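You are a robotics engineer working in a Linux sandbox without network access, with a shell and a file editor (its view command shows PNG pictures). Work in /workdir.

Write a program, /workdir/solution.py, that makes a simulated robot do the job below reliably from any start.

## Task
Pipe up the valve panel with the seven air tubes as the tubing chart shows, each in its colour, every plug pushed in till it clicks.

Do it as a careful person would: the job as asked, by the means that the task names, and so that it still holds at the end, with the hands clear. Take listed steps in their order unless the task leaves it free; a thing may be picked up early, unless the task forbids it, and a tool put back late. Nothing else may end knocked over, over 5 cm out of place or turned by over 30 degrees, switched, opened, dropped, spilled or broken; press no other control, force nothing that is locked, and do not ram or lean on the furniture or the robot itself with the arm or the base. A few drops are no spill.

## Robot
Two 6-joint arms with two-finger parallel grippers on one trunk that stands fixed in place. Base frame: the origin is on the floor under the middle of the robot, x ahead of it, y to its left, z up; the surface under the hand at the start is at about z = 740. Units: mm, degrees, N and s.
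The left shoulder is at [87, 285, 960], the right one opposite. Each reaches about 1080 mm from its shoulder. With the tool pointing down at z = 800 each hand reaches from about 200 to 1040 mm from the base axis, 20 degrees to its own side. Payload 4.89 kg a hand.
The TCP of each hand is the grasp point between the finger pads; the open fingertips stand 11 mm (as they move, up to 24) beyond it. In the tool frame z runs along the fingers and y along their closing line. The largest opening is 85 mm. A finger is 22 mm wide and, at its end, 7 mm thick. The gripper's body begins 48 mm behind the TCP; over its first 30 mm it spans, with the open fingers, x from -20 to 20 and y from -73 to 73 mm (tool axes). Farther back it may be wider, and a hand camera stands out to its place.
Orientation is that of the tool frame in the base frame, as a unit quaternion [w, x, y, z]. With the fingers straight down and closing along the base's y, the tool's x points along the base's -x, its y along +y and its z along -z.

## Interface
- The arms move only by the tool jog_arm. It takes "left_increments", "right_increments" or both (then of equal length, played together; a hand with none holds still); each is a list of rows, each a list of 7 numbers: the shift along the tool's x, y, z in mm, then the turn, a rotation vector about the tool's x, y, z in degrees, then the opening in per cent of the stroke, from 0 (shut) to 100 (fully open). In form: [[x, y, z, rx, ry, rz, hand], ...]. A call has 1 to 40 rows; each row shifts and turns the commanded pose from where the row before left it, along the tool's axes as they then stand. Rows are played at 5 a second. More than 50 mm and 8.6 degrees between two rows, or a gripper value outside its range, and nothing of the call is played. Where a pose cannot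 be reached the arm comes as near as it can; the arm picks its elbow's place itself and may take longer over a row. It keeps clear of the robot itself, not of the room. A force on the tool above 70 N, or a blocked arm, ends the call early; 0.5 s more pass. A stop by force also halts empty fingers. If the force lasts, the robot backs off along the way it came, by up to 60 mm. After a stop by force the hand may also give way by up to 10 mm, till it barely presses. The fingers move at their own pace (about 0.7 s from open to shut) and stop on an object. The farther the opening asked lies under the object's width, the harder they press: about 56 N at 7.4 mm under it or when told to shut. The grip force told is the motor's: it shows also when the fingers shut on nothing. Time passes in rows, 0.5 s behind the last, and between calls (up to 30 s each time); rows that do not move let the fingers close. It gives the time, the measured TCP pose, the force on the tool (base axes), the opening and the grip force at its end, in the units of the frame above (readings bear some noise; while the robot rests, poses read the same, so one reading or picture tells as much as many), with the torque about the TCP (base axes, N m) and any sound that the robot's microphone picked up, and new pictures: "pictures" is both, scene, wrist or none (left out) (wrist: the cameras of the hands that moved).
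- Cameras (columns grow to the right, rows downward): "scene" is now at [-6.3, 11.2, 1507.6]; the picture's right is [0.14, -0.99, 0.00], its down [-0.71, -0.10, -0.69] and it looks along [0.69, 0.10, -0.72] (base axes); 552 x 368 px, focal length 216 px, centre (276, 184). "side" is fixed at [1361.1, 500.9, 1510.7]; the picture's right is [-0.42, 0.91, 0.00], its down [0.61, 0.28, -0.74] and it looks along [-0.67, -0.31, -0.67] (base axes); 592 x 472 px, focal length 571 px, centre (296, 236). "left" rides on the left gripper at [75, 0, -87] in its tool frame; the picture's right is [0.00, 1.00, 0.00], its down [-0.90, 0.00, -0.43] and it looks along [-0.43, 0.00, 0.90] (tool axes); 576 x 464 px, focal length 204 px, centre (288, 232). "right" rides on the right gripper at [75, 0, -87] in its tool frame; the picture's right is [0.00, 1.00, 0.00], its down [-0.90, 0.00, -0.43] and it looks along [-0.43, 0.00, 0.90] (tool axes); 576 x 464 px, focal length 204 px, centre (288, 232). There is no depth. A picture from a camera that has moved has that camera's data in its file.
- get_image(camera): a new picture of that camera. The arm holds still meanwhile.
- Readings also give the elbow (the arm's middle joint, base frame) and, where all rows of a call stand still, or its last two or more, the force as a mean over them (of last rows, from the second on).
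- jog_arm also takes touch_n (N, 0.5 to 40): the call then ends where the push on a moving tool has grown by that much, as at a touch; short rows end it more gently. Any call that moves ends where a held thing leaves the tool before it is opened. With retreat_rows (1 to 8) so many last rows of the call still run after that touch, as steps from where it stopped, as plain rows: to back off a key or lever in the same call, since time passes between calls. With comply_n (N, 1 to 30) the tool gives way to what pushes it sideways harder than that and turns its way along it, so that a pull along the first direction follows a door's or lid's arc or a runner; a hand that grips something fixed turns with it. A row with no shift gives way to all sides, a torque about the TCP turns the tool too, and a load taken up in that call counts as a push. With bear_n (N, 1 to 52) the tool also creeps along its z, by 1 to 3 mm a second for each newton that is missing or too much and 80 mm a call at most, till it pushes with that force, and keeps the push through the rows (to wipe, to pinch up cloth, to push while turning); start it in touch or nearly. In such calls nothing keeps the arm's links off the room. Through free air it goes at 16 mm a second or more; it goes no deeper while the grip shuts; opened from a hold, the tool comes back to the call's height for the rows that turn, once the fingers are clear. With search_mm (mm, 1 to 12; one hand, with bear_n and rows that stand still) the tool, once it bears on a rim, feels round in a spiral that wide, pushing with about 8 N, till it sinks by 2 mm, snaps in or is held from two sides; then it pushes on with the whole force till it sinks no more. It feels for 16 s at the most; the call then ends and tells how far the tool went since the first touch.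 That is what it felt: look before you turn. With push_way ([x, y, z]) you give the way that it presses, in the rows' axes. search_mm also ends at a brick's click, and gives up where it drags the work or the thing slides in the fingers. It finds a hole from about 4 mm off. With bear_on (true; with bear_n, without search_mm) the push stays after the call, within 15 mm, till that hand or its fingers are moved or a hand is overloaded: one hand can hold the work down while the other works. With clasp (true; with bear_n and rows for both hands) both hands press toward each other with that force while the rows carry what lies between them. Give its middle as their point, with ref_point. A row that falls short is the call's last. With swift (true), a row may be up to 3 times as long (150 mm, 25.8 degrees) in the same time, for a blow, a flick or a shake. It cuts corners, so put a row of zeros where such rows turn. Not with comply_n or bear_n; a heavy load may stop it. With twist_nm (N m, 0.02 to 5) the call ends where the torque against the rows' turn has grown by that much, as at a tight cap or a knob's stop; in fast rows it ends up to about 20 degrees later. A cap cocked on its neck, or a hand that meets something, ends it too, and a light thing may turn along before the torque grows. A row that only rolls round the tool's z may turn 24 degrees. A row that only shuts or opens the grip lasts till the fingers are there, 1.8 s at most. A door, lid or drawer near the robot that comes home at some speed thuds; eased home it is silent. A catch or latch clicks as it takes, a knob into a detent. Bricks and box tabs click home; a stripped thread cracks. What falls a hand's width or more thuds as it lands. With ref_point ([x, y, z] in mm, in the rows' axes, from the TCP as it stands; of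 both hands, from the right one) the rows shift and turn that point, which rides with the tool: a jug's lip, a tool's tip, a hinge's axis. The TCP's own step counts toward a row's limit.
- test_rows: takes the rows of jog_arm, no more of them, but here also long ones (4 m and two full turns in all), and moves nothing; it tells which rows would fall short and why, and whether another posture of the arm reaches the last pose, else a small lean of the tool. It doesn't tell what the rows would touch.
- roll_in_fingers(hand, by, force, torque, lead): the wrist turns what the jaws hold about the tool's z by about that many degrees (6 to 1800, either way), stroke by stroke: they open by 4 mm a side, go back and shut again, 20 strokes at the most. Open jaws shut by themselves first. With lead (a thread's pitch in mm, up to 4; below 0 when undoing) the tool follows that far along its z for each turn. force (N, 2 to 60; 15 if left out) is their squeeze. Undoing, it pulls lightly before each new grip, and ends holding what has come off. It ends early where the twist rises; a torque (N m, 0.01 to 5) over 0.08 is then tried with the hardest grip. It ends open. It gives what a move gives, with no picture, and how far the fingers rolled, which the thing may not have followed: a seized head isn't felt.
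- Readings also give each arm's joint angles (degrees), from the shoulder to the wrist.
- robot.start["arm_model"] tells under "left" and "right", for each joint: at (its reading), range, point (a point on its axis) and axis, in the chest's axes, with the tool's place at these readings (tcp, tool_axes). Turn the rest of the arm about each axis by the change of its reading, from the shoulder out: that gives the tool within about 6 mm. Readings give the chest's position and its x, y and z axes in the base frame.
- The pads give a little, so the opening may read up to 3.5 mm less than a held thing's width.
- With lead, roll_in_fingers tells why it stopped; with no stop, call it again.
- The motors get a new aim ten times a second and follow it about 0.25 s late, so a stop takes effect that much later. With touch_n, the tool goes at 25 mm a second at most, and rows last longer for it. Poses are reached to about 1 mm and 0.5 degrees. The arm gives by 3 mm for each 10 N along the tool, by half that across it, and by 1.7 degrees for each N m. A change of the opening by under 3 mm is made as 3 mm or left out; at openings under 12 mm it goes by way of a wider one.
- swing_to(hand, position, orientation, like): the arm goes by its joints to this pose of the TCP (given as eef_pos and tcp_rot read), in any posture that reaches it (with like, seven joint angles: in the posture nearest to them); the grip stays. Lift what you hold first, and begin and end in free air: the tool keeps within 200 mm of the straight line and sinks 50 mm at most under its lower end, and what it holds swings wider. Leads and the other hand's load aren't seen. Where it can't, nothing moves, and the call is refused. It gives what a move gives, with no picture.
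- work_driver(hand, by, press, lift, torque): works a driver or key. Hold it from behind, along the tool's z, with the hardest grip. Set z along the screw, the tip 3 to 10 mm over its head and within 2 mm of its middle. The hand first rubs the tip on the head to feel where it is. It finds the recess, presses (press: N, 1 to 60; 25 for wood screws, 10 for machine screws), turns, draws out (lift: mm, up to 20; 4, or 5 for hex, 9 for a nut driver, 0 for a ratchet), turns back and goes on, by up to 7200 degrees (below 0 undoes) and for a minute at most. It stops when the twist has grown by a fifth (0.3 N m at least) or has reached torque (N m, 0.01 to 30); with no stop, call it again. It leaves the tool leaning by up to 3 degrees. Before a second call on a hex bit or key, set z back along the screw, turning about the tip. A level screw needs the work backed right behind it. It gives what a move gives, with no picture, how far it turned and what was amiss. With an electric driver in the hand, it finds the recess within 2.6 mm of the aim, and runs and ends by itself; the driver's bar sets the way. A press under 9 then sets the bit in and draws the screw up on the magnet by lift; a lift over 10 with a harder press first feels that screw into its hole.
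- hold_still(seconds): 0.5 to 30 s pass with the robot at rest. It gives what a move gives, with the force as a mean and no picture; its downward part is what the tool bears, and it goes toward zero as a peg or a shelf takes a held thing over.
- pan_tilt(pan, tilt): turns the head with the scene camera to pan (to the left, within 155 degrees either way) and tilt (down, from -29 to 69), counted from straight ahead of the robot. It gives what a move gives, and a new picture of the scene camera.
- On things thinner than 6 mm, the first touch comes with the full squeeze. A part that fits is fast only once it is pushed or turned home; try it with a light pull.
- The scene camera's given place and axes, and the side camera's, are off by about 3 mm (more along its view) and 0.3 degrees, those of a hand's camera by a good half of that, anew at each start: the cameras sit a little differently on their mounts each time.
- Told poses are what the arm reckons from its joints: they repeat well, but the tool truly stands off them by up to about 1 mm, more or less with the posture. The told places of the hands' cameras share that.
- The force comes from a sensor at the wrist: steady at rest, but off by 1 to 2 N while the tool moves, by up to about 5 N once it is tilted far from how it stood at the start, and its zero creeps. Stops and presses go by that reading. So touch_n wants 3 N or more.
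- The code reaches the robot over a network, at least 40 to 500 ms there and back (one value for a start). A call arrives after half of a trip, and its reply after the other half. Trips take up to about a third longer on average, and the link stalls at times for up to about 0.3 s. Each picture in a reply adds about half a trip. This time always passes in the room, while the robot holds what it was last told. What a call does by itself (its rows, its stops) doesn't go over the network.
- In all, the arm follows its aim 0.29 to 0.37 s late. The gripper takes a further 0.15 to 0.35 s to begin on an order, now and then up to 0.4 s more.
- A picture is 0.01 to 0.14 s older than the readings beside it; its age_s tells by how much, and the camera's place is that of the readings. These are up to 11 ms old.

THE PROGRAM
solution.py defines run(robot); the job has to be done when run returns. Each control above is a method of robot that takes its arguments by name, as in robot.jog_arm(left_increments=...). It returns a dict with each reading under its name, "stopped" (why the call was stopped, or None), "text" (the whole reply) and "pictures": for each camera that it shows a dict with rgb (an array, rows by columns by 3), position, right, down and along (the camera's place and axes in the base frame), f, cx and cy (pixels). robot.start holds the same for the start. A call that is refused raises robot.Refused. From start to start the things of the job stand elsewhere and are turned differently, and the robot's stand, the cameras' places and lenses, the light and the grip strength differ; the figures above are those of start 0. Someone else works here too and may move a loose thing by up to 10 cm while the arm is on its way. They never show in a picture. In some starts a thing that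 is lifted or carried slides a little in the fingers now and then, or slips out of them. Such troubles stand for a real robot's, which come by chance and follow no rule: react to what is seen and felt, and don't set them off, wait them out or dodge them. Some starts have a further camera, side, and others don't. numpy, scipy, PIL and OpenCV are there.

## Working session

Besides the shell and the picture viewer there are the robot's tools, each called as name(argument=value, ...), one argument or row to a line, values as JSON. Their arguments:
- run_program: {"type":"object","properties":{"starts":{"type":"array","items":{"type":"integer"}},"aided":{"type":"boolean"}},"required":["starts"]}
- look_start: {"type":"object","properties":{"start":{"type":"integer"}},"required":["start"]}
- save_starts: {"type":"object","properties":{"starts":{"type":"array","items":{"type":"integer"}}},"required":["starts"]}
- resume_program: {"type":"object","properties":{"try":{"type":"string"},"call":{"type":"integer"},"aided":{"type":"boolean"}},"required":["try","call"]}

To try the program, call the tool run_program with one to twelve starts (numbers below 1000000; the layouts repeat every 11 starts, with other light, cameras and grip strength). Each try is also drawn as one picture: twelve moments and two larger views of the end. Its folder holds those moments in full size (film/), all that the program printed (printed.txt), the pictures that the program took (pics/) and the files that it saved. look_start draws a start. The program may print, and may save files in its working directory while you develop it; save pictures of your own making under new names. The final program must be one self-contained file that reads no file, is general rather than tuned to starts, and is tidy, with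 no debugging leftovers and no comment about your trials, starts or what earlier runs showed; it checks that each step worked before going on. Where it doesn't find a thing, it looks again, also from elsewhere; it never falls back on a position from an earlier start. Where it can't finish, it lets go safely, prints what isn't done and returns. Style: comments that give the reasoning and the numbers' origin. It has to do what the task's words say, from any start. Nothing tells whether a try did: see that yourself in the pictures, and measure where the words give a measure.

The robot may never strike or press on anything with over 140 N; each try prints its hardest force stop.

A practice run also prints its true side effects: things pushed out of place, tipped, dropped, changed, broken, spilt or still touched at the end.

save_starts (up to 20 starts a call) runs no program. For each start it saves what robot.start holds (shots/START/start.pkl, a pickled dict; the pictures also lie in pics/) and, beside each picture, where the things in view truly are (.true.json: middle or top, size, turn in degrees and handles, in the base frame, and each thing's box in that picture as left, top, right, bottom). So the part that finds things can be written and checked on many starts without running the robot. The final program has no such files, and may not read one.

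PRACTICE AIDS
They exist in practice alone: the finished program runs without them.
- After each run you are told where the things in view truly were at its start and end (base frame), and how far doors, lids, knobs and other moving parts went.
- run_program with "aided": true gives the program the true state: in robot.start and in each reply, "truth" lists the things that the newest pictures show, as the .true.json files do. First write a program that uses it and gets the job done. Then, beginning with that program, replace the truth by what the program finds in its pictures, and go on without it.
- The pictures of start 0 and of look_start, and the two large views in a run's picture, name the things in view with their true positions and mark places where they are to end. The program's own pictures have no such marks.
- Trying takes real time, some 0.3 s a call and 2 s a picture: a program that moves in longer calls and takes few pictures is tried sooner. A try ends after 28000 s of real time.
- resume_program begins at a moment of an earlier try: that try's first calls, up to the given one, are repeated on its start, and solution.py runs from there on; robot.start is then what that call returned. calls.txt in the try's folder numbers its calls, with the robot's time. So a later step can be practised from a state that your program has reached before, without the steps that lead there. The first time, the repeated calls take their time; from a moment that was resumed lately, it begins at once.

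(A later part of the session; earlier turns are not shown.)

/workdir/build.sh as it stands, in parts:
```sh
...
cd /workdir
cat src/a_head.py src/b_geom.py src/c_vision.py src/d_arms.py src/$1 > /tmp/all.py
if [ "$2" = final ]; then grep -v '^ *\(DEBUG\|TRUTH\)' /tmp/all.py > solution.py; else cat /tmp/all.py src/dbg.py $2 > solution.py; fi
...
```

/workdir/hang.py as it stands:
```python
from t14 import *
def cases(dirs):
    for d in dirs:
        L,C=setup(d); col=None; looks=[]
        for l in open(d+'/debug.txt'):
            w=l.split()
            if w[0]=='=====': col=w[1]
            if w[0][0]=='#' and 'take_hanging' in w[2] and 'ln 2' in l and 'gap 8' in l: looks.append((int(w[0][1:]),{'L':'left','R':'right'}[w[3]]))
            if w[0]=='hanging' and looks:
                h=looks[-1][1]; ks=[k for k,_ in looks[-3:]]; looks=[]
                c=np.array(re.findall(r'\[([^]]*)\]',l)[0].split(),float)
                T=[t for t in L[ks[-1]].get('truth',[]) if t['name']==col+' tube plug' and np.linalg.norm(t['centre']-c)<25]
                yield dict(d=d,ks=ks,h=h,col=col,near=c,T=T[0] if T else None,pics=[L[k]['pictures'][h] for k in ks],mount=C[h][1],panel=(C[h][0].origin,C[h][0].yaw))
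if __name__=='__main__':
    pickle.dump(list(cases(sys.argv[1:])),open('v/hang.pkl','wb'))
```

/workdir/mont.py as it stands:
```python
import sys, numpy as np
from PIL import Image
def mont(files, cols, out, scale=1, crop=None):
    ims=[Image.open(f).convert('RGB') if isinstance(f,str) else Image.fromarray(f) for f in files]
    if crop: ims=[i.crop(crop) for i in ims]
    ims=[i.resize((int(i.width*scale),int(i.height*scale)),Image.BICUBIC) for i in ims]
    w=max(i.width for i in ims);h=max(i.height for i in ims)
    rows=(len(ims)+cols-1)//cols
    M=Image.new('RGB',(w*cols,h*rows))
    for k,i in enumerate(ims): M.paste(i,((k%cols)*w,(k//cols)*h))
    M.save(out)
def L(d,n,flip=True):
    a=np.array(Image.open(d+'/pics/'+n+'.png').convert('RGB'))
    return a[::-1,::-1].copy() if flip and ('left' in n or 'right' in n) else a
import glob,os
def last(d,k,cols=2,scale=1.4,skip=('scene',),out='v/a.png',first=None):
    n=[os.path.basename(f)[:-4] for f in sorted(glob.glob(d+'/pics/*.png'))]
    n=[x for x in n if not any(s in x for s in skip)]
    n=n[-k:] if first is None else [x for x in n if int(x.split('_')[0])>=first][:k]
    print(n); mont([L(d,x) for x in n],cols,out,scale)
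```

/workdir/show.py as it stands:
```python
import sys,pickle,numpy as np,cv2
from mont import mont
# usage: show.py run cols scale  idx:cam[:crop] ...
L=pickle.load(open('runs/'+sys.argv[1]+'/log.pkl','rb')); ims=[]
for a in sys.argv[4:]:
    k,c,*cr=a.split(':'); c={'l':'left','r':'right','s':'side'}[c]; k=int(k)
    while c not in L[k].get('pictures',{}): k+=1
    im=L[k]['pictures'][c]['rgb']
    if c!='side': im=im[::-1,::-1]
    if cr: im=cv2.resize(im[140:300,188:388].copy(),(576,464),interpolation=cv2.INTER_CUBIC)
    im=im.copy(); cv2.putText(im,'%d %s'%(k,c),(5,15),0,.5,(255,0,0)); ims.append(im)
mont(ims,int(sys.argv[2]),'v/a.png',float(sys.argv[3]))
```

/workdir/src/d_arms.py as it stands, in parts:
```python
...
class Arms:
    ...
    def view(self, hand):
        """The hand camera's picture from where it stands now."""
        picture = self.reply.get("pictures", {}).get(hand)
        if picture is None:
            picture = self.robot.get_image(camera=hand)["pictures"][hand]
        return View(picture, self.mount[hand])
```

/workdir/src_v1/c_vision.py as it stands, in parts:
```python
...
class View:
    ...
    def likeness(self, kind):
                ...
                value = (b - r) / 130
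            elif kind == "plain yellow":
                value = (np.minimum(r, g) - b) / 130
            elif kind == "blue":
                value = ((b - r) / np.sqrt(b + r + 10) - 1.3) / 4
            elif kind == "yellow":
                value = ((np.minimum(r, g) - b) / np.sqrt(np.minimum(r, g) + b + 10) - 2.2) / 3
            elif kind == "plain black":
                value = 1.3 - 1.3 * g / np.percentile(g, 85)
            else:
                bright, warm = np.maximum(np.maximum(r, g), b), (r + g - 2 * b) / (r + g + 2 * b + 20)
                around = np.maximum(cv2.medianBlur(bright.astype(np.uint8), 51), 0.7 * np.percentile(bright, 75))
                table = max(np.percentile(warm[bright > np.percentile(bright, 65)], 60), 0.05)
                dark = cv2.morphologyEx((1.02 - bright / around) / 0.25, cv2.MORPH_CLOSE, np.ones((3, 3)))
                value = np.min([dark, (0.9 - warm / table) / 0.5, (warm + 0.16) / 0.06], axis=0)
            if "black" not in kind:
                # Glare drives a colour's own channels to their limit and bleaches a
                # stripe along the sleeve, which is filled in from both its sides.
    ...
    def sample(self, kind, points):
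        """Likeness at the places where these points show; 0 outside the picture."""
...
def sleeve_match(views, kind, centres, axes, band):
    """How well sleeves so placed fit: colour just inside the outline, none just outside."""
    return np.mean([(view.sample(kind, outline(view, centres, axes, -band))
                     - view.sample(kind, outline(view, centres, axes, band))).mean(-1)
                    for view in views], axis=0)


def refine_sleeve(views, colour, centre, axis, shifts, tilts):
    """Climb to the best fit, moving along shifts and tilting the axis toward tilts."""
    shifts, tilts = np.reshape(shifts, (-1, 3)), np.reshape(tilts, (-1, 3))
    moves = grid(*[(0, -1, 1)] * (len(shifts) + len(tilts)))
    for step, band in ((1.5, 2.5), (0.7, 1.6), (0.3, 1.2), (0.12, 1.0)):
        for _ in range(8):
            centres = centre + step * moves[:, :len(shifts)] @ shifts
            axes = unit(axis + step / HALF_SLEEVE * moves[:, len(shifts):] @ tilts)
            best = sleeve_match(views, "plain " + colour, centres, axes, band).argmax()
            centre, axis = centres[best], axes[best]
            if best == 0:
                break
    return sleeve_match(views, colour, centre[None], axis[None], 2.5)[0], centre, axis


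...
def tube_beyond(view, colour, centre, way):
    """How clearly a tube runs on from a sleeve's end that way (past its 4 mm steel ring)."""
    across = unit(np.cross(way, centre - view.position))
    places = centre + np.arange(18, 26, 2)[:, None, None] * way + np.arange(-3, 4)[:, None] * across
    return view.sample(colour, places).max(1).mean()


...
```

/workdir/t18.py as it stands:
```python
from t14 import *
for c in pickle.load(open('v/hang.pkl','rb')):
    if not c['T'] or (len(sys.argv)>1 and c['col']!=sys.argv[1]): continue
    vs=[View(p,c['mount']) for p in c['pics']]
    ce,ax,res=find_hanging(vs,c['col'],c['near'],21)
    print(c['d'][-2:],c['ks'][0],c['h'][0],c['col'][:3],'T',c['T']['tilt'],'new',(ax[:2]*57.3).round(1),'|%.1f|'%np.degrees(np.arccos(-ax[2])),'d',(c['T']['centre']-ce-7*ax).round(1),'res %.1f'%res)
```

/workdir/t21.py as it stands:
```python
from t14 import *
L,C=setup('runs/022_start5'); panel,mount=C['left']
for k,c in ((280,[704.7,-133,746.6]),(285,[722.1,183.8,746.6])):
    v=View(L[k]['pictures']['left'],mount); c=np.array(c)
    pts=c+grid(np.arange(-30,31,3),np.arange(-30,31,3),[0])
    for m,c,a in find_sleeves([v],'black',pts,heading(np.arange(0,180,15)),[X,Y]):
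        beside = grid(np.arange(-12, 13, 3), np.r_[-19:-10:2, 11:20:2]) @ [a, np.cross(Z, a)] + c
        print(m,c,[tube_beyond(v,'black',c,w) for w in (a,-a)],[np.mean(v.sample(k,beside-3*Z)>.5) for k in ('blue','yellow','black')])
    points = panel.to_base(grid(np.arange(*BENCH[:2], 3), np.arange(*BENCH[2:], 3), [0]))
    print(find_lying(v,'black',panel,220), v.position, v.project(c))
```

```bash
cd /workdir && python hang.py runs/022_start? && python t18.py > v/before.txt; python - <<'EOF'
s=open('src/c_vision.py').read()
s=s.replace('''                value = 1.3 - 1.3 * g / np.percentile(g, 85)
''','''                value = 1.3 - 1.3 * cv2.morphologyEx(g, cv2.MORPH_OPEN, np.ones((5, 5))) / np.percentile(g, 85)
''')
s=s.replace('''    for step, band in ((1.5, 2.5), (0.7, 1.6), (0.3, 1.2), (0.12, 1.0)):
        for _ in range(8):
''','''    plain = "plain " + colour
    for kind, step, band, times in ((colour, 1.5, 2.5, 8), (plain, 0.7, 1.6, 3), (plain, 0.3, 1.2, 4), (plain, 0.12, 1, 4)):
        for _ in range(times):
''').replace('''best = sleeve_match(views, "plain " + colour, centres, axes, band).argmax()''','''best = sleeve_match(views, kind, centres, axes, band).argmax()''')
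open('src/c_vision.py','w').write(s)
EOF
python t21.py; python t18.py > v/after.txt; python - <<'EOF'
import re,numpy as np
for f in ('before','after'):
    R=[]
    for l in open('v/%s.txt'%f):
        w=l.split(); d=np.array(re.findall(r'\[([^]]*)\]',l)[1].split(),float)
        R.append([float(w[5]),float(l.split('|')[1]),*d,float(w[-1])])
    R=np.array(R); e=R[:,1]-R[:,0]
    print(f,len(R),'tilt err med %.1f p90 %.1f'%(np.median(abs(e)),np.percentile(abs(e),90)),'d mean',R[:,2:5].mean(0).round(1),'sd',R[:,2:5].std(0).round(1))
    for l,x,r in zip(open('v/%s.txt'%f),e,R):
        if abs(x)>4 or r[-1]>3 or np.abs(r[2:5]).max()>3 or 'bla' in l: print('   ',l.strip())
EOF
```

```text
0.9557307266011418 [ 704.98 -135.72  746.6 ] [np.float64(0.9439822572325378), np.float64(0.34052414452795454)] [np.float64(0.0), np.float64(0.0), np.float64(0.0)]
[(np.float64(0.04446866593574772), array([ 704.95, -135.71,  746.62]), array([ 0.08, -1.  , -0.  ]))] [ 707.47 -208.02  932.08] [287.04 216.77]
0.7170931145282318 [721.82 184.62 746.6 ] [np.float64(0.5738662200733737), np.float64(0.6624471128728164)] [np.float64(0.0), np.float64(0.0), np.float64(0.0)]
[(np.float64(0.5964264636965664), array([721.8 , 184.75, 746.62]), array([0.18, 0.98, 0.  ]))] [734.49 257.67 931.28] [287.83 218.88]
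before 64 tilt err med 1.1 p90 2.5 d mean [ 0.7  0.4 -0.6] sd [1.  1.  1.6]
    t0 285 r bla T 2 new [-0.6  4.1] |4.2| d [ 1.  -2.  -0.7] res 0.6
    t0 296 l bla T 10 new [  0.5 -11.6] |11.7| d [0.7 1.4 0.2] res 0.2
    t1 270 r bla T 2 new [-1.1  2.7] |2.9| d [ 0.7 -0.1 -0.9] res 0.2
    t1 281 l bla T 10 new [ 2.3 -9.6] |10.0| d [0.2 1.8 0.4] res 0.0
    t3 215 r yel T 9 new [0.1 8.5] |8.6| d [ 1.6  3.1 -3.2] res 0.1
    t3 328 r bla T 2 new [-0.6  3.8] |3.8| d [ 1.2  0.  -0.5] res 0.2
    t3 339 l bla T 9 new [ 0.9 -9.4] |9.5| d [1.2 0.4 0.6] res 0.3
    t5 24 l yel T 2 new [ 0.5 -0.2] |0.6| d [ 2.2 -3.2 -5.8] res 0.5
    t5 240 r blu T 2 new [0.1 7.2] |7.2| d [ 1.  -2.  -0.4] res 1.5
    t5 305 l bla T 2 new [-0.5 -0.2] |0.5| d [ 1.  -0.2  0.1] res 0.2
    t5 316 r bla T 9 new [ 1.5 10.6] |10.7| d [ 1.1 -0.6 -1.1] res 0.1
    t6 20 l yel T 3 new [1.  1.9] |2.1| d [-4.9  2.4  8. ] res 1.5
    t6 206 r yel T 10 new [-0.1 14.2] |14.4| d [-1.1  0.5 -0.2] res 0.3
    t6 279 r bla T 2 new [0.4 4.3] |4.3| d [-1.1  0.9 -2.5] res 0.6
    t6 290 l bla T 10 new [ 1.2 -9.7] |9.8| d [-0.   0.1 -1. ] res 0.6
after 64 tilt err med 1.0 p90 2.7 d mean [ 0.7  0.4 -0.4] sd [1.  1.  1.5]
    t0 285 r bla T 2 new [-0.6  4.3] |4.4| d [ 1.1 -1.8 -1.2] res 0.6
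    t0 296 l bla T 10 new [  1.  -12.1] |12.2| d [0.7 1.5 0.7] res 0.3
    t1 270 r bla T 2 new [-1.2  2.5] |2.7| d [ 0.7 -0.  -0.8] res 0.5
    t1 281 l bla T 10 new [  2.3 -10.3] |10.6| d [0.2 1.8 0.4] res 0.0
    t3 215 r yel T 9 new [0.1 8.2] |8.2| d [ 1.6  3.1 -2.3] res 0.1
    t3 328 r bla T 2 new [-0.9  4.4] |4.5| d [ 1.3 -0.  -0.6] res 0.1
    t3 339 l bla T 9 new [ 1.2 -9.7] |9.9| d [1.1 0.3 0.6] res 0.6
    t5 24 l yel T 2 new [ 0.5 -0.9] |1.0| d [ 2.1 -3.  -4.4] res 0.5
    t5 240 r blu T 2 new [0.2 6.7] |6.7| d [ 1.  -2.  -0.4] res 1.3
    t5 305 l bla T 2 new [-1.  -0.4] |1.1| d [ 1.1 -0.1  0.1] res 0.2
    t5 316 r bla T 9 new [ 1.6 10.4] |10.6| d [ 1.1 -0.5 -1.1] res 0.2
    t6 20 l yel T 3 new [1.  2.2] |2.4| d [-5.   2.3  7.8] res 1.6
    t6 109 r blu T 2 new [-2.1  5.9] |6.3| d [-0.8 -0.8 -0.3] res 2.0
    t6 206 r yel T 10 new [ 0.1 14.3] |14.5| d [-1.1  0.2  0.8] res 0.3
    t6 279 r bla T 2 new [0.2 4.8] |4.8| d [-1.1  0.8 -2.1] res 0.5
    t6 290 l bla T 10 new [  1.  -10.2] |10.3| d [-0.   0.1 -0.8] res 0.5
```

```bash
cd /workdir && python - <<'EOF'
s=open('src/c_vision.py').read()
s=s.replace('''    places = centre + np.arange(18, 26, 2)[:, None, None] * way + np.arange(-3, 4)[:, None] * across
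    return view.sample(colour, places).max(1).mean()''','''    places = centre + np.arange(18, 34, 3)[:, None, None] * way + np.arange(-5, 6)[:, None] * across
    seen = view.sample(colour, places)
    return (seen[:, :-2] + seen[:, 1:-1] + seen[:, 2:]).max(1).mean() / 3''')
open('src/c_vision.py','w').write(s)
EOF
python t21.py | grep -v "^\["; sed -n '/=====/,/#33/p' runs/022_start5/debug.txt | grep -v lying | head -42 | cut -c1-130; python show.py 022_start5 3 0.9 12:l 14:l 15:s 16:l 18:l 22:l
```

```text
0.9557307266011418 [ 704.98 -135.72  746.6 ] [np.float64(0.7985405592907866), np.float64(0.08566625615238381)] [np.float64(0.0), np.float64(0.0), np.float64(0.0)]
0.7170931145282318 [721.82 184.62 746.6 ] [np.float64(0.13986731960984403), np.float64(0.6637029350982546)] [np.float64(0.0), np.float64(0.0), np.float64(0.0)]
      ===== yellow [('TEAL SHUT', -60, 42), ('3B', 10, 35)]
#5 18.5 choose:631 L [737.7 187.8 986.5] err [ 0.   0.4 -0.6] az -0 ln 5.0 F [0.2, -0.3, -0.6] gap 85.1  
#5 18.5 choose:631 R [ 737.5 -393.2  987.7] err [ 0.2 -0.3  0. ] az 0 ln 5.0 F [0.0, -0.1, 0.1] gap 85.1  
#6 25.9 pick:655 R [ 729.7 -484.7  844.1] err [-0.2  0.1 -0.1] az 125 ln -0.0 F [0.2, 0.1, 0.3] gap 20.7  
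         truth [735.0, -491.0, 746.0] tilt 90 truth-est [ 1.3 -0.5 -1.2]
#7 27.6 pick:666 R [ 729.9 -485.1  782.1] err [ 0.2 -0.3 -0.1] az 125 ln -0.0 F [0.2, -0.2, 0.4] gap 20.7  
#8 30.1 pick:667 R [ 729.9 -485.4  763.7] err [ 0.2 -0.6  3.5] az 125 ln -0.1 F [0.0, 0.0, 1.0] gap 20.7  stopped in row 8 (right 
#9 31.8 pick:668 R [ 729.8 -485.3  763.9] err [-0.1  0.1  0.2] az 125 ln -0.1 F [0.2, 0.2, 0.4] gap 12.9  
#10 36.6 pick:674 R [ 630.  -346.5 1149.2] err [-1.6 -0.6  0. ] az 125 ln 0.1 F [0.2, -0.4, -0.6] gap 12.9  
#11 40.2 take_tube:725 R [ 650.9 -171.6 1156.7] err [-2.1 -0.2 -0.4] az 60 ln 0.1 F [0.1, -0.4, -0.4] gap 12.9  
#12 45.6 take_hanging:684 L [707.1 -61.7 936.5] err [-0.5 -0.2 -0.6] az -112 ln 25.1 F [0.1, -1.2, 2.3] gap 85.1  
#13 47.7 take_hanging:684 L [682.8 -57.5 937.6] err [-0.4  0.   0.5] az -86 ln 25.0 F [-0.8, -1.2, 2.0] gap 85.1  
#14 49.8 take_hanging:684 L [659.5 -64.5 937.2] err [-0.   0.2  0.1] az -60 ln 25.0 F [-0.2, -1.1, 1.4] gap 85.1  
      hanging 0.75 [ 689.2 -167.8  832.3] [  1.5 -12.2 -56. ] discord 0.64
#16 53.5 take_hanging:684 L [ 709.7 -117.1  897.2] err [-0.2 -0.3 -0.1] az -112 ln 24.9 F [-0.6, -0.8, 3.0] gap 85.1  
#17 55.6 take_hanging:684 L [ 686.  -112.7  897.5] err [0.5 0.2 0.2] az -86 ln 25.0 F [-0.4, -1.5, 1.1] gap 85.1  
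#18 57.7 take_hanging:684 L [ 661.7 -120.2  897.1] err [-0.1 -0.1 -0.2] az -60 ln 25.0 F [-0.1, -0.9, 1.6] gap 85.1  
#20 61.3 take_hanging:684 L [ 710.  -117.1  962. ] err [ 0.1 -0.3 -0.3] az -112 ln 24.9 F [-0.8, -1.6, 3.2] gap 85.1  
#21 63.4 take_hanging:684 L [ 685.  -113.   962.9] err [-0.5 -0.1  0.6] az -86 ln 25.0 F [0.2, -1.4, 1.7] gap 85.1  
#22 65.5 take_hanging:684 L [ 661.7 -119.9  962.1] err [-0.1  0.2 -0.2] az -60 ln 25.1 F [0.0, -1.1, 1.9] gap 85.1  
#24 68.8 take_hanging:684 L [ 710.2 -117.   966.9] err [ 0.3 -0.2 -0.4] az -112 ln 25.0 F [-0.5, -0.6, 2.7] gap 85.1  
#25 70.9 take_hanging:684 L [ 685.3 -112.3  967.5] err [-0.2  0.6  0.2] az -86 ln 25.0 F [0.4, -1.4, 2.0] gap 85.1  
#26 73.0 take_hanging:684 L [ 661.6 -120.4  967.6] err [-0.2 -0.3  0.3] az -60 ln 24.9 F [-0.1, -1.6, 0.8] gap 85.1  
      hanging 0.81 [ 675.8 -121.8  858.9] [  0.4  -0.3 -57.3] discord 1.05
      TROUBLE no hanging plug to be seen
#29 75.5 recover:894 L [661.9   0.6 986.7] err [ 0.2  0.8 -0.4] az -60 ln 25.0 F [0.5, -1.2, 1.6] gap 40.5  
#30 76.5 take_tube:725 R [ 652.3 -171.5 1156.4] err [-0.7 -0.1 -0.7] az 60 ln 0.1 F [0.2, -0.2, -0.2] gap 12.9  
#31 79.5 take_hanging:684 L [707.4 -61.6 936.2] err [-0.2 -0.1 -0.9] az -112 ln 24.9 F [-0.1, -0.6, 3.2] gap 85.1  
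#32 81.6 take_hanging:684 L [682.9 -57.6 937.7] err [-0.3 -0.1  0.6] az -86 ln 25.1 F [-0.3, -1.9, 2.2] gap 85.1  
#33 83.7 take_hanging:684 L [660.3 -64.7 937.1] err [ 0.8  0.  -0. ] az -60 ln 25.0 F [-0.7, -1.2, 1.6] gap 85.1  
      ===== blue [('TEAL OPEN', -60, 42), ('3A', 0, 35)]
#67 160.9 choose:631 L [738.6 186.7 986.2] err [ 0.9 -0.7 -0.9] az -0 ln 5.0 F [-0.1, -0.7, -0.7] gap 21.6  
#67 160.9 choose:631 R [ 737.4 -393.7  988.2] err [ 0.1 -0.8  0.5] az 0 ln 4.9 F [0.3, 0.1, 0.0] gap 22.3  
#68 167.2 pick:655 L [721.3 342.1 842.5] err [ 0.  -0.1 -1.1] az -102 ln 0.1 F [0.6, 0.3, 0.0] gap 21.6  
#69 168.9 pick:666 L [721.2 341.8 781.5] err [ 0.4 -0.7 -0.1] az -102 ln -0.1 F [-0.3, 0.0, -0.5] gap 21.6  
#70 171.4 pick:667 L [721.1 341.7 764. ] err [ 0.3 -0.8  4.4] az -102 ln -0.2 F [-0.1, -1.0, 0.9] gap 21.6  stopped in row 8 (left
#71 172.8 pick:668 L [721.1 341.7 764.3] err [0.  0.  0.3] az -102 ln -0.2 F [0.0, -1.0, 1.4] gap 12.9  
#72 177.6 pick:674 L [ 686.4  176.9 1149.1] err [-0.   0.9  0.5] az -102 ln -0.1 F [-0.1, -0.1, -0.8] gap 12.9  
#73 180.4 take_tube:725 L [ 652.5  -53.1 1158. ] err [-0.5  0.9  0.3] az -60 ln 0.0 F [-0.8, -0.4, -0.7] gap 12.9  
#74 185.8 take_hanging:684 R [ 707.5 -164.7  938.4] err [-0.1 -0.8  0.7] az 112 ln 25.1 F [-0.2, 0.0, 0.2] gap 84.9  
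#75 187.9 take_hanging:684 R [ 683.  -168.1  938. ] err [-0.1 -0.3  0.3] az 86 ln 25.1 F [0.8, 0.2, 0.0] gap 84.9  
#76 189.9 take_hanging:684 R [ 659.3 -160.6  938.1] err [-0.2  0.   0.4] az 60 ln 24.9 F [0.8, 0.3, -1.1] gap 84.9  
```

View /workdir/v/a.png

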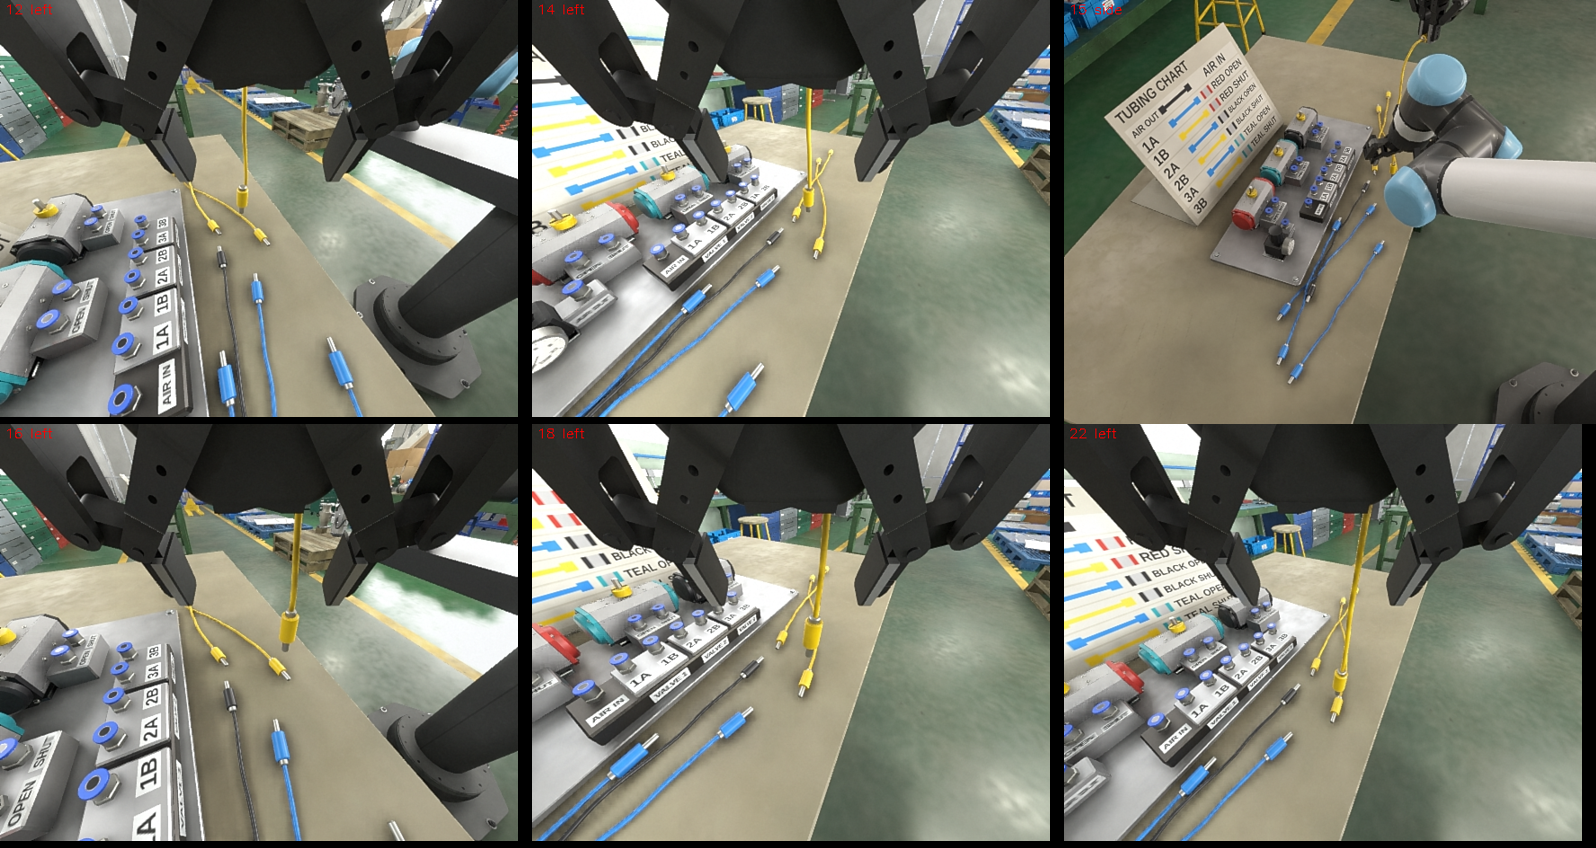

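```bash
cd /workdir; cat build.sh; wc -l src/*; cat src/a_head.py src/b_geom.py
```

```text
#!/bin/bash
# usage: build.sh job-file [final]
cd /workdir
cat src/a_head.py src/b_geom.py src/c_vision.py src/d_arms.py src/$1 > /tmp/all.py
if [ "$2" = final ]; then grep -v '^ *\(DEBUG\|TRUTH\)' /tmp/all.py > solution.py; else cat /tmp/all.py src/dbg.py $2 > solution.py; fi
python -m py_compile solution.py && wc -l solution.py
   41 src/a_head.py
   57 src/b_geom.py
  280 src/c_vision.py
  143 src/d_arms.py
   51 src/dbg.py
  405 src/e_job.py
    5 src/x1.py
    7 src/x_common.py
   17 src/x_survey.py
 1006 total
"""Pipe up the valve panel with its seven air tubes.

Plan. The plugs lie flat but go in from above, and a tube that hangs from one
end presents its other plug upright, ready to be taken. So for each tube one
hand lifts a plug off the table, the other takes the plug that hangs below, the
two trade heights, and the first hand takes its own plug anew, now upright too.
Both hands then carry the tube to its two ports, find both holes, and only then
push the plugs home. Whatever slips on the way is taken again by the same steps.

Units are mm, degrees and N. All finding is done with the two hand cameras.
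"""
import cv2
import numpy as np
from scipy.optimize import least_squares
from scipy.spatial.transform import Rotation

X, Y, Z = np.eye(3)
HANDS = ("left", "right")
SIDE = {"left": 1, "right": -1}
OTHER = {"left": "right", "right": "left"}

# The panel's build, measured from pictures: the top of each port's blue collar
# from that of port 1A (x to the back, y to the left, z up). Where the panel
# stands is found anew every time.
PORTS = {
    "AIR OUT": (24, 112, -3.5), "AIR IN": (0, 35, -8),
    "1A": (0, 0, 0), "1B": (0, -34, 0), "2A": (0, -68, 0),
    "2B": (0, -102, 0), "3A": (0, -136, 0), "3B": (0, -170, 0),
    "RED OPEN": (70, 95, -2), "RED SHUT": (70, 61, -2),
    "TEAL OPEN": (70, -50, -2), "TEAL SHUT": (70, -84, -2),
    "BLACK OPEN": (70, -195, -2), "BLACK SHUT": (70, -229, -2),
}
MODEL = np.array(list(PORTS.values()), float)
TABLE = -57                      # the table top, in the panel's frame
TABLE_ABOUT = 740                # its height in the base frame, as told
PLATE = (-51, 159, -326, 228)    # x and y span of the base plate, 8 mm thick
FITTINGS = (-48, 159, -250, 185)  # the part of it that the fittings stand on
BENCH = (-232, 150, -695, 595)   # the table top in front of the chart, less a rim

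# A plug: a steel stem, then the coloured sleeve that the fingers hold.
STEM, HALF_SLEEVE, SLEEVE_RADIUS = 14, 12, 6.5


# ---------------------------------------------------------------- geometry

def unit(v):
    return v / np.linalg.norm(v, axis=-1, keepdims=True)


def heading(azimuth):
    """Level unit vector(s) that many degrees to the left of straight ahead."""
    a = np.radians(azimuth)
    return np.stack([np.cos(a), np.sin(a), np.zeros_like(a)], -1)


def azimuth_of(v):
    return float(np.degrees(np.arctan2(v[1], v[0])))


def wrap(angle):
    return (angle + 180) % 360 - 180


def attitude(azimuth, lean):
    """Tool axes with the fingers leaning from straight down toward the azimuth.

    The jaws close on a level line, and the camera trails below the hand, from
    where it sees a held plug's stem and the port under it.
    """
    turn = Rotation.from_euler("yz", [-lean, azimuth], degrees=True).as_matrix()
    return turn @ np.diag([-1.0, 1.0, -1.0])


def grid(*axes):
    return np.stack(np.meshgrid(*axes, indexing="ij"), -1).reshape(-1, len(axes))


class Panel:
    """The panel's frame: origin on port 1A, turned by yaw about the vertical."""

    def __init__(self, origin, yaw):
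        self.origin, self.yaw = np.array(origin, float), float(yaw)
        self.axes = np.stack([heading(self.yaw), heading(self.yaw + 90), Z], 1)

    def to_base(self, local):
        return np.asarray(local, float) @ self.axes.T + self.origin

    def to_local(self, points):
        return (points - self.origin) @ self.axes

    def port(self, name):
        return self.to_base(PORTS[name])

    def outside(self, points, span):
        """Level distance of points from a rectangle of the panel; below 0 inside."""
        p = self.to_local(points)
        return np.max([span[0] - p[..., 0], p[..., 0] - span[1],
                       span[2] - p[..., 1], p[..., 1] - span[3]], axis=0)
```

```bash
cd /workdir; cat src/c_vision.py
```

```text
# ------------------------------------------------------------------ vision

class View:
    """One picture of a hand camera, with the camera's place."""

    def __init__(self, picture, mount=np.zeros(6)):
        self.picture = picture
        self.rgb = np.asarray(picture["rgb"], np.float32)
        self.maps = {}
        self.remount(mount)

    def remount(self, mount):
        """Correct the told place by a shift and a turn in the camera's own axes."""
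        told = np.array([self.picture[k] for k in ("right", "down", "along")], float).T
        self.position = np.array(self.picture["position"], float) + told @ mount[:3]
        self.axes = told @ Rotation.from_rotvec(np.radians(mount[3:])).as_matrix()

    def project(self, points):
        q = (points - self.position) @ self.axes
        centre = np.array([self.picture["cx"], self.picture["cy"]])
        return centre + self.picture["f"] * q[..., :2] / np.maximum(q[..., 2:], 1)

    def likeness(self, kind):
        """Per pixel, from 0 to 1, how much it looks like a tube of that colour.

        A colour's excess over the root of its brightness changes least between
        shade and glare: blue and yellow plastic give 4.5 to 8.5, the beige table
        and the grey metal under 2.3. Black plastic is both darker and greyer than
        the table, which a shadow is not. The "plain" kinds are the bare excess of
        a colour: blur leaves their edges in place, whatever lies behind.
        """
        if kind not in self.maps:
            r, g, b = cv2.split(cv2.GaussianBlur(self.rgb, (0, 0), 0.6))
            if kind == "plain blue":
                value = (b - r) / 130
            elif kind == "plain yellow":
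                value = (np.minimum(r, g) - b) / 130
            elif kind == "blue":
                value = ((b - r) / np.sqrt(b + r + 10) - 1.3) / 4
            elif kind == "yellow":
                value = ((np.minimum(r, g) - b) / np.sqrt(np.minimum(r, g) + b + 10) - 2.2) / 3
            elif kind == "plain black":
                value = 1.3 - 1.3 * cv2.morphologyEx(g, cv2.MORPH_OPEN, np.ones((5, 5))) / np.percentile(g, 85)
            else:
                bright, warm = np.maximum(np.maximum(r, g), b), (r + g - 2 * b) / (r + g + 2 * b + 20)
                around = np.maximum(cv2.medianBlur(bright.astype(np.uint8), 51), 0.7 * np.percentile(bright, 75))
                table = max(np.percentile(warm[bright > np.percentile(bright, 65)], 60), 0.05)
                dark = cv2.morphologyEx((1.02 - bright / around) / 0.25, cv2.MORPH_CLOSE, np.ones((3, 3)))
                value = np.min([dark, (0.9 - warm / table) / 0.5, (warm + 0.16) / 0.06], axis=0)
            if "black" not in kind:
                # Glare drives a colour's own channels to their limit and bleaches a
                # stripe along the sleeve, which is filled in from both its sides.
                own = b if "blue" in kind else np.minimum(r, g)
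                value = np.where(own > 0.94 * np.percentile(own, 99.9),
                                 cv2.morphologyEx(value, cv2.MORPH_CLOSE, np.ones((7, 7))), value)
            self.maps[kind] = np.clip(value, 0, 1.5 if "plain" in kind else 1).astype(np.float32)
        return self.maps[kind]

    def sample(self, kind, points):
        """Likeness at the places where these points show; 0 outside the picture."""
        image = self.likeness(kind)
        u, v = np.moveaxis(self.project(points) - 0.5, -1, 0)
        inside = (u >= 0) & (v >= 0) & (u < image.shape[1] - 1) & (v < image.shape[0] - 1)
        u, v = u * inside, v * inside
        i, j = v.astype(int), u.astype(int)
        s, t = u - j, v - i
        return inside * ((image[i, j] * (1 - s) + image[i, j + 1] * s) * (1 - t)
                         + (image[i + 1, j] * (1 - s) + image[i + 1, j + 1] * s) * t)

    def on_circle(self, kind, centres, radius):
        """Likeness round level circles, twelve values for each centre."""
        return self.sample(kind, centres[..., None, :] + radius * heading(np.arange(0, 360, 30)))


def find_panel(views):
    """Rough place of the panel from its pattern of 14 blue dots, or None."""
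    step = 3
    xs, ys = np.arange(400, 1200, step), np.arange(-700, 700, step)
    points = grid(xs, ys, [TABLE_ABOUT - TABLE - 3]).astype(float)
    dots = np.zeros((len(xs), len(ys)), np.float32)
    for view in views:
        top = view.sample("plain blue", points).reshape(dots.shape).astype(np.float32)
        spot = cv2.GaussianBlur(top, (0, 0), 4 / step) - cv2.GaussianBlur(top, (0, 0), 12 / step)
        # The cap keeps a few strong blots (plugs, the chart) from outweighing the pattern.
        dots = np.maximum(dots, np.clip(spot / 0.15, 0, 1))
    dots = cv2.GaussianBlur(dots, (0, 0), 1)
    best_score, best = 0, None
    for yaw in np.arange(-30, 31, 1.0):
        shifts = np.round(Panel((0, 0, 0), yaw).to_base(MODEL)[:, :2] / step).astype(int)
        score = np.mean([np.roll(dots, -shift, (0, 1)) for shift in shifts], axis=0)
        i, j = np.unravel_index(score.argmax(), score.shape)
        if score[i, j] > best_score:
            best_score, best = score[i, j], Panel((xs[i], ys[j], TABLE_ABOUT - TABLE), yaw)
    DEBUG("coarse", best_score, best.origin, best.yaw)
    return best if best_score > 0.5 else None


def find_collar(view, near, reach):
    """The middle of the free collar within reach of a point, at its height, or None.

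    A collar is a blue ring from 4 to 8 mm round a grey bore. The bore is the mark
    to go by, as the ring's outside is drawn out by its wall in a slanting view.
    """
    centre = near
    for span, step in ((reach, 0.75), (0.8, 0.1)):
        offsets = np.arange(-span, span + 0.01, step)
        centres = centre + grid(offsets, offsets, [0])
        ring = view.on_circle("plain blue", centres, 5.6)
        bore = view.on_circle("plain blue", centres, 2.6).mean(-1)
        best = np.argmax(ring.mean(-1) - bore)
        centre = centres[best]
    middle = view.sample("plain blue", centre)
    # A ring that is blue all round is neither partly hidden nor a piece of tube.
    whole = ring[best].min() > max(0.25, 0.45 * ring[best].max())
    return centre if whole and middle < 0.7 * ring[best].mean() else None


def calibrate(views, panel):
    """Fit the panel's place and the camera's mount to the collars that views show.

    Returns (panel, mount), or None if too few collars agree. The mount is held
    near its told place by the stated scatter of about 2 mm and 0.2 degrees.
    """
    x = np.r_[panel.origin, panel.yaw, np.zeros(6)]

    def misses(x):
        ports = Panel(x[:3], x[3]).to_base(MODEL)
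        out = []
        for view, (indices, pixels) in zip(views, seen):
            view.remount(x[4:])
            out.append((view.project(ports[indices]) - pixels).ravel())
        return np.concatenate(out + [x[4:7] * 0.3 / 2, x[7:] * 0.3 / 0.2])

    for reach in (9, 3):
        seen = []
        for view in views:
            view.remount(x[4:])
            found = [find_collar(view, p, reach) for p in Panel(x[:3], x[3]).to_base(MODEL)]
            indices = [i for i, p in enumerate(found) if p is not None]
            seen.append((indices, view.project(np.reshape([found[i] for i in indices], (-1, 3)))))
        if sum(len(indices) for indices, _ in seen) < 16:
            return None
        x = least_squares(misses, x, loss="soft_l1", f_scale=0.3).x
    DEBUG("calib", [len(i) for i, _ in seen], x, np.median(np.abs(misses(x))))
    return (Panel(x[:3], x[3]), x[4:]) if np.median(np.abs(misses(x))) < 0.7 else None


def outline(view, centres, axes, grow):
    """Points on the outline of sleeves (grown by so many mm) as the view sees them.

    These are both flanks, the far end's rim, and just the corners of the near
    end, whose middle lies behind steel.
    """
    sight = unit(centres - view.position)
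    away = axes * np.sign(np.sum(axes * sight, -1, keepdims=True) + 1e-9)
    across = unit(np.cross(away, sight))
    t, a = np.linspace(-0.85, 0.85, 9), np.radians([35, 60, 90, 120, 145, -35, -145])
    along = np.r_[t * HALF_SLEEVE, t * HALF_SLEEVE, np.sign(a) * (HALF_SLEEVE + grow)]
    side = np.r_[np.ones(9), -np.ones(9), np.cos(a)] * (SLEEVE_RADIUS + grow)
    rim = np.r_[np.zeros(18), np.sin(a)] * (SLEEVE_RADIUS + grow)
    return (centres[:, None] + along[:, None] * away[:, None] + side[:, None] * across[:, None]
            + rim[:, None] * np.cross(away, across)[:, None])


def sleeve_match(views, kind, centres, axes, band):
    """How well sleeves so placed fit: colour just inside the outline, none just outside."""
    return np.mean([(view.sample(kind, outline(view, centres, axes, -band))
                     - view.sample(kind, outline(view, centres, axes, band))).mean(-1)
                    for view in views], axis=0)


def refine_sleeve(views, colour, centre, axis, shifts, tilts):
    """Climb to the best fit, moving along shifts and tilting the axis toward tilts."""
    shifts, tilts = np.reshape(shifts, (-1, 3)), np.reshape(tilts, (-1, 3))
    moves = grid(*[(0, -1, 1)] * (len(shifts) + len(tilts)))
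    plain = "plain " + colour
    for kind, step, band, times in ((colour, 1.5, 2.5, 8), (plain, 0.7, 1.6, 3), (plain, 0.3, 1.2, 4), (plain, 0.12, 1, 4)):
        for _ in range(times):
            centres = centre + step * moves[:, :len(shifts)] @ shifts
            axes = unit(axis + step / HALF_SLEEVE * moves[:, len(shifts):] @ tilts)
            best = sleeve_match(views, kind, centres, axes, band).argmax()
            centre, axis = centres[best], axes[best]
            if best == 0:
                break
    return sleeve_match(views, colour, centre[None], axis[None], 2.5)[0], centre, axis


def find_sleeves(views, colour, points, directions, shifts):
    """Sleeves near any of these points and directions: (match, centre, axis), best first."""
    for view in views:
        # A sleeve is 13 mm thick and a tube 4: only a sleeve covers this cross.
        cross = 3.5 * np.array([view.axes[:, 0], view.axes[:, 1], -view.axes[:, 0], -view.axes[:, 1]])
        points = points[view.sample(colour, points) > 0.45]
        points = points[view.sample(colour, points[:, None] + cross).min(-1) > 0.3]
    if not len(points):
        return []
    scores = np.array([sleeve_match(views, colour, points, np.tile(d, (len(points), 1)), 3)
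                       for d in directions])
    left, found = scores.max(0), []
    while left.max() > 0.3 and len(found) < 20:
        best = left.argmax()
        axis = directions[scores[:, best].argmax()]
        tilts = [X, Y] if len(shifts) == 3 else np.cross(Z, axis)
        found.append(refine_sleeve(views, colour, points[best], axis, shifts, tilts))
        left[np.linalg.norm(points - points[best], axis=1) < HALF_SLEEVE] = 0
    found.sort(key=lambda sleeve: -sleeve[0])
    return [sleeve for i, sleeve in enumerate(found)
            if all(np.linalg.norm(sleeve[1] - better[1]) > 9 for better in found[:i])]


def tube_beyond(view, colour, centre, way):
    """How clearly a tube runs on from a sleeve's end that way (past its 4 mm steel ring)."""
    across = unit(np.cross(way, centre - view.position))
    places = centre + np.arange(18, 34, 3)[:, None, None] * way + np.arange(-5, 6)[:, None] * across
    seen = view.sample(colour, places)
    return (seen[:, :-2] + seen[:, 1:-1] + seen[:, 2:]).max(1).mean() / 3


def square_up(views, colour, centre, axis):
    """Refine a sleeve by what each view tells best: its shift and tilt across the sight.

    The tilt toward a camera shows only in the sleeve's ends, which are chamfered
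    and mislead. Returns (centre, axis, degrees by which the views disagree).
    """
    for _ in range(2):
        across = [unit(np.cross(axis, centre - view.position)) for view in views]
        fits = [refine_sleeve([view], colour, centre, axis, a, a) for view, a in zip(views, across)]
        ways = np.array(across + [axis])
        seen = np.array([((c - centre) @ a, x @ a) for (_, c, x), a in zip(fits, across)] + [(0, 0)])
        change = np.linalg.lstsq(ways, seen, rcond=None)[0]
        centre, axis = centre + change[:, 0], unit(axis + change[:, 1])
        centre = refine_sleeve(views, colour, centre, axis, axis, [])[1]
    return centre, axis, np.degrees(np.abs(ways @ change - seen)[:, 1].max())


def find_hanging(views, colour, near, reach):
    """The plug that hangs within reach of a point, as square_up gives it, or None."""
    offsets = np.arange(-reach, reach + 1, 3.0)
    points = near + grid(offsets, offsets, offsets)
    points = points[points[:, 2] > TABLE_ABOUT + 35]        # not those on the table
    directions = unit(np.r_[[-Z], 0.3 * heading(np.arange(0, 360, 60)) - Z,
                            0.7 * heading(np.arange(0, 360, 30)) - Z])
    for match, centre, axis in find_sleeves(views, colour, points, directions, [X, Y, Z]):
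        if match > 0.55:
            centre, axis, discord = square_up(views, colour, centre, axis)
            DEBUG("hanging", round(match, 2), centre, axis * 57.3, "discord", discord)
            return centre, axis, discord
    return None


def find_lying(view, colour, panel, reach):
    """Plugs that lie in the open: (drawback, centre, axis toward the tip), best first."""
    points = panel.to_base(grid(np.arange(*BENCH[:2], 3), np.arange(*BENCH[2:], 3), [0]))
    points = points[np.linalg.norm((points - view.position)[:, :2], axis=1) < reach]
    points[:, 2] = panel.origin[2] + TABLE + SLEEVE_RADIUS + 8 * (panel.outside(points, PLATE) < 0)
    # The fingertips show 20 px below the picture's middle.
    points = points[view.project(points)[:, 1] < view.picture["cy"] + 14]
    # What shows on or behind the fittings (up to 80 mm high) is no lying plug.
    sight = view.position - points
    for height in (0, 40, 80):
        keep = panel.outside(points + sight * height / sight[:, 2:], FITTINGS) > 0
        points, sight = points[keep], sight[keep]
    plugs = []
    for match, centre, axis in find_sleeves([view], colour, points, heading(np.arange(0, 180, 15)), [X, Y]):
        behind, ahead = (tube_beyond(view, colour, centre, way) for way in (-axis, axis))
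        if ahead > behind:
            behind, ahead, axis = ahead, behind, -axis
        # The open fingers come down 10 to 18 mm from the axis and sweep inward.
        beside = grid(np.arange(-12, 13, 3), np.r_[-19:-10:2, 11:20:2]) @ [axis, np.cross(Z, axis)] + centre
        clutter = np.max([view.sample(kind, beside - 3 * Z) for kind in ("blue", "yellow", "black")], 0)
        if match < 0.45 or behind < 0.25 or np.mean(clutter > 0.5) > 0.5:
            continue
        on_plate_edge = np.ptp(np.sign(panel.outside(beside, PLATE))) > 0
        drawback = (4 * np.mean(clutter > 0.5) + 1.5 * on_plate_edge + (1 - match)
                    + 2 * max(0, 0.4 - (behind - ahead)) + (panel.outside(centre, FITTINGS) < 35))
        plugs.append((drawback, centre, axis))
        DEBUG("lying", colour, match, centre, azimuth_of(axis), behind, ahead, np.mean(clutter > 0.5), on_plate_edge, drawback)
    return sorted(plugs, key=lambda plug: plug[0])
```

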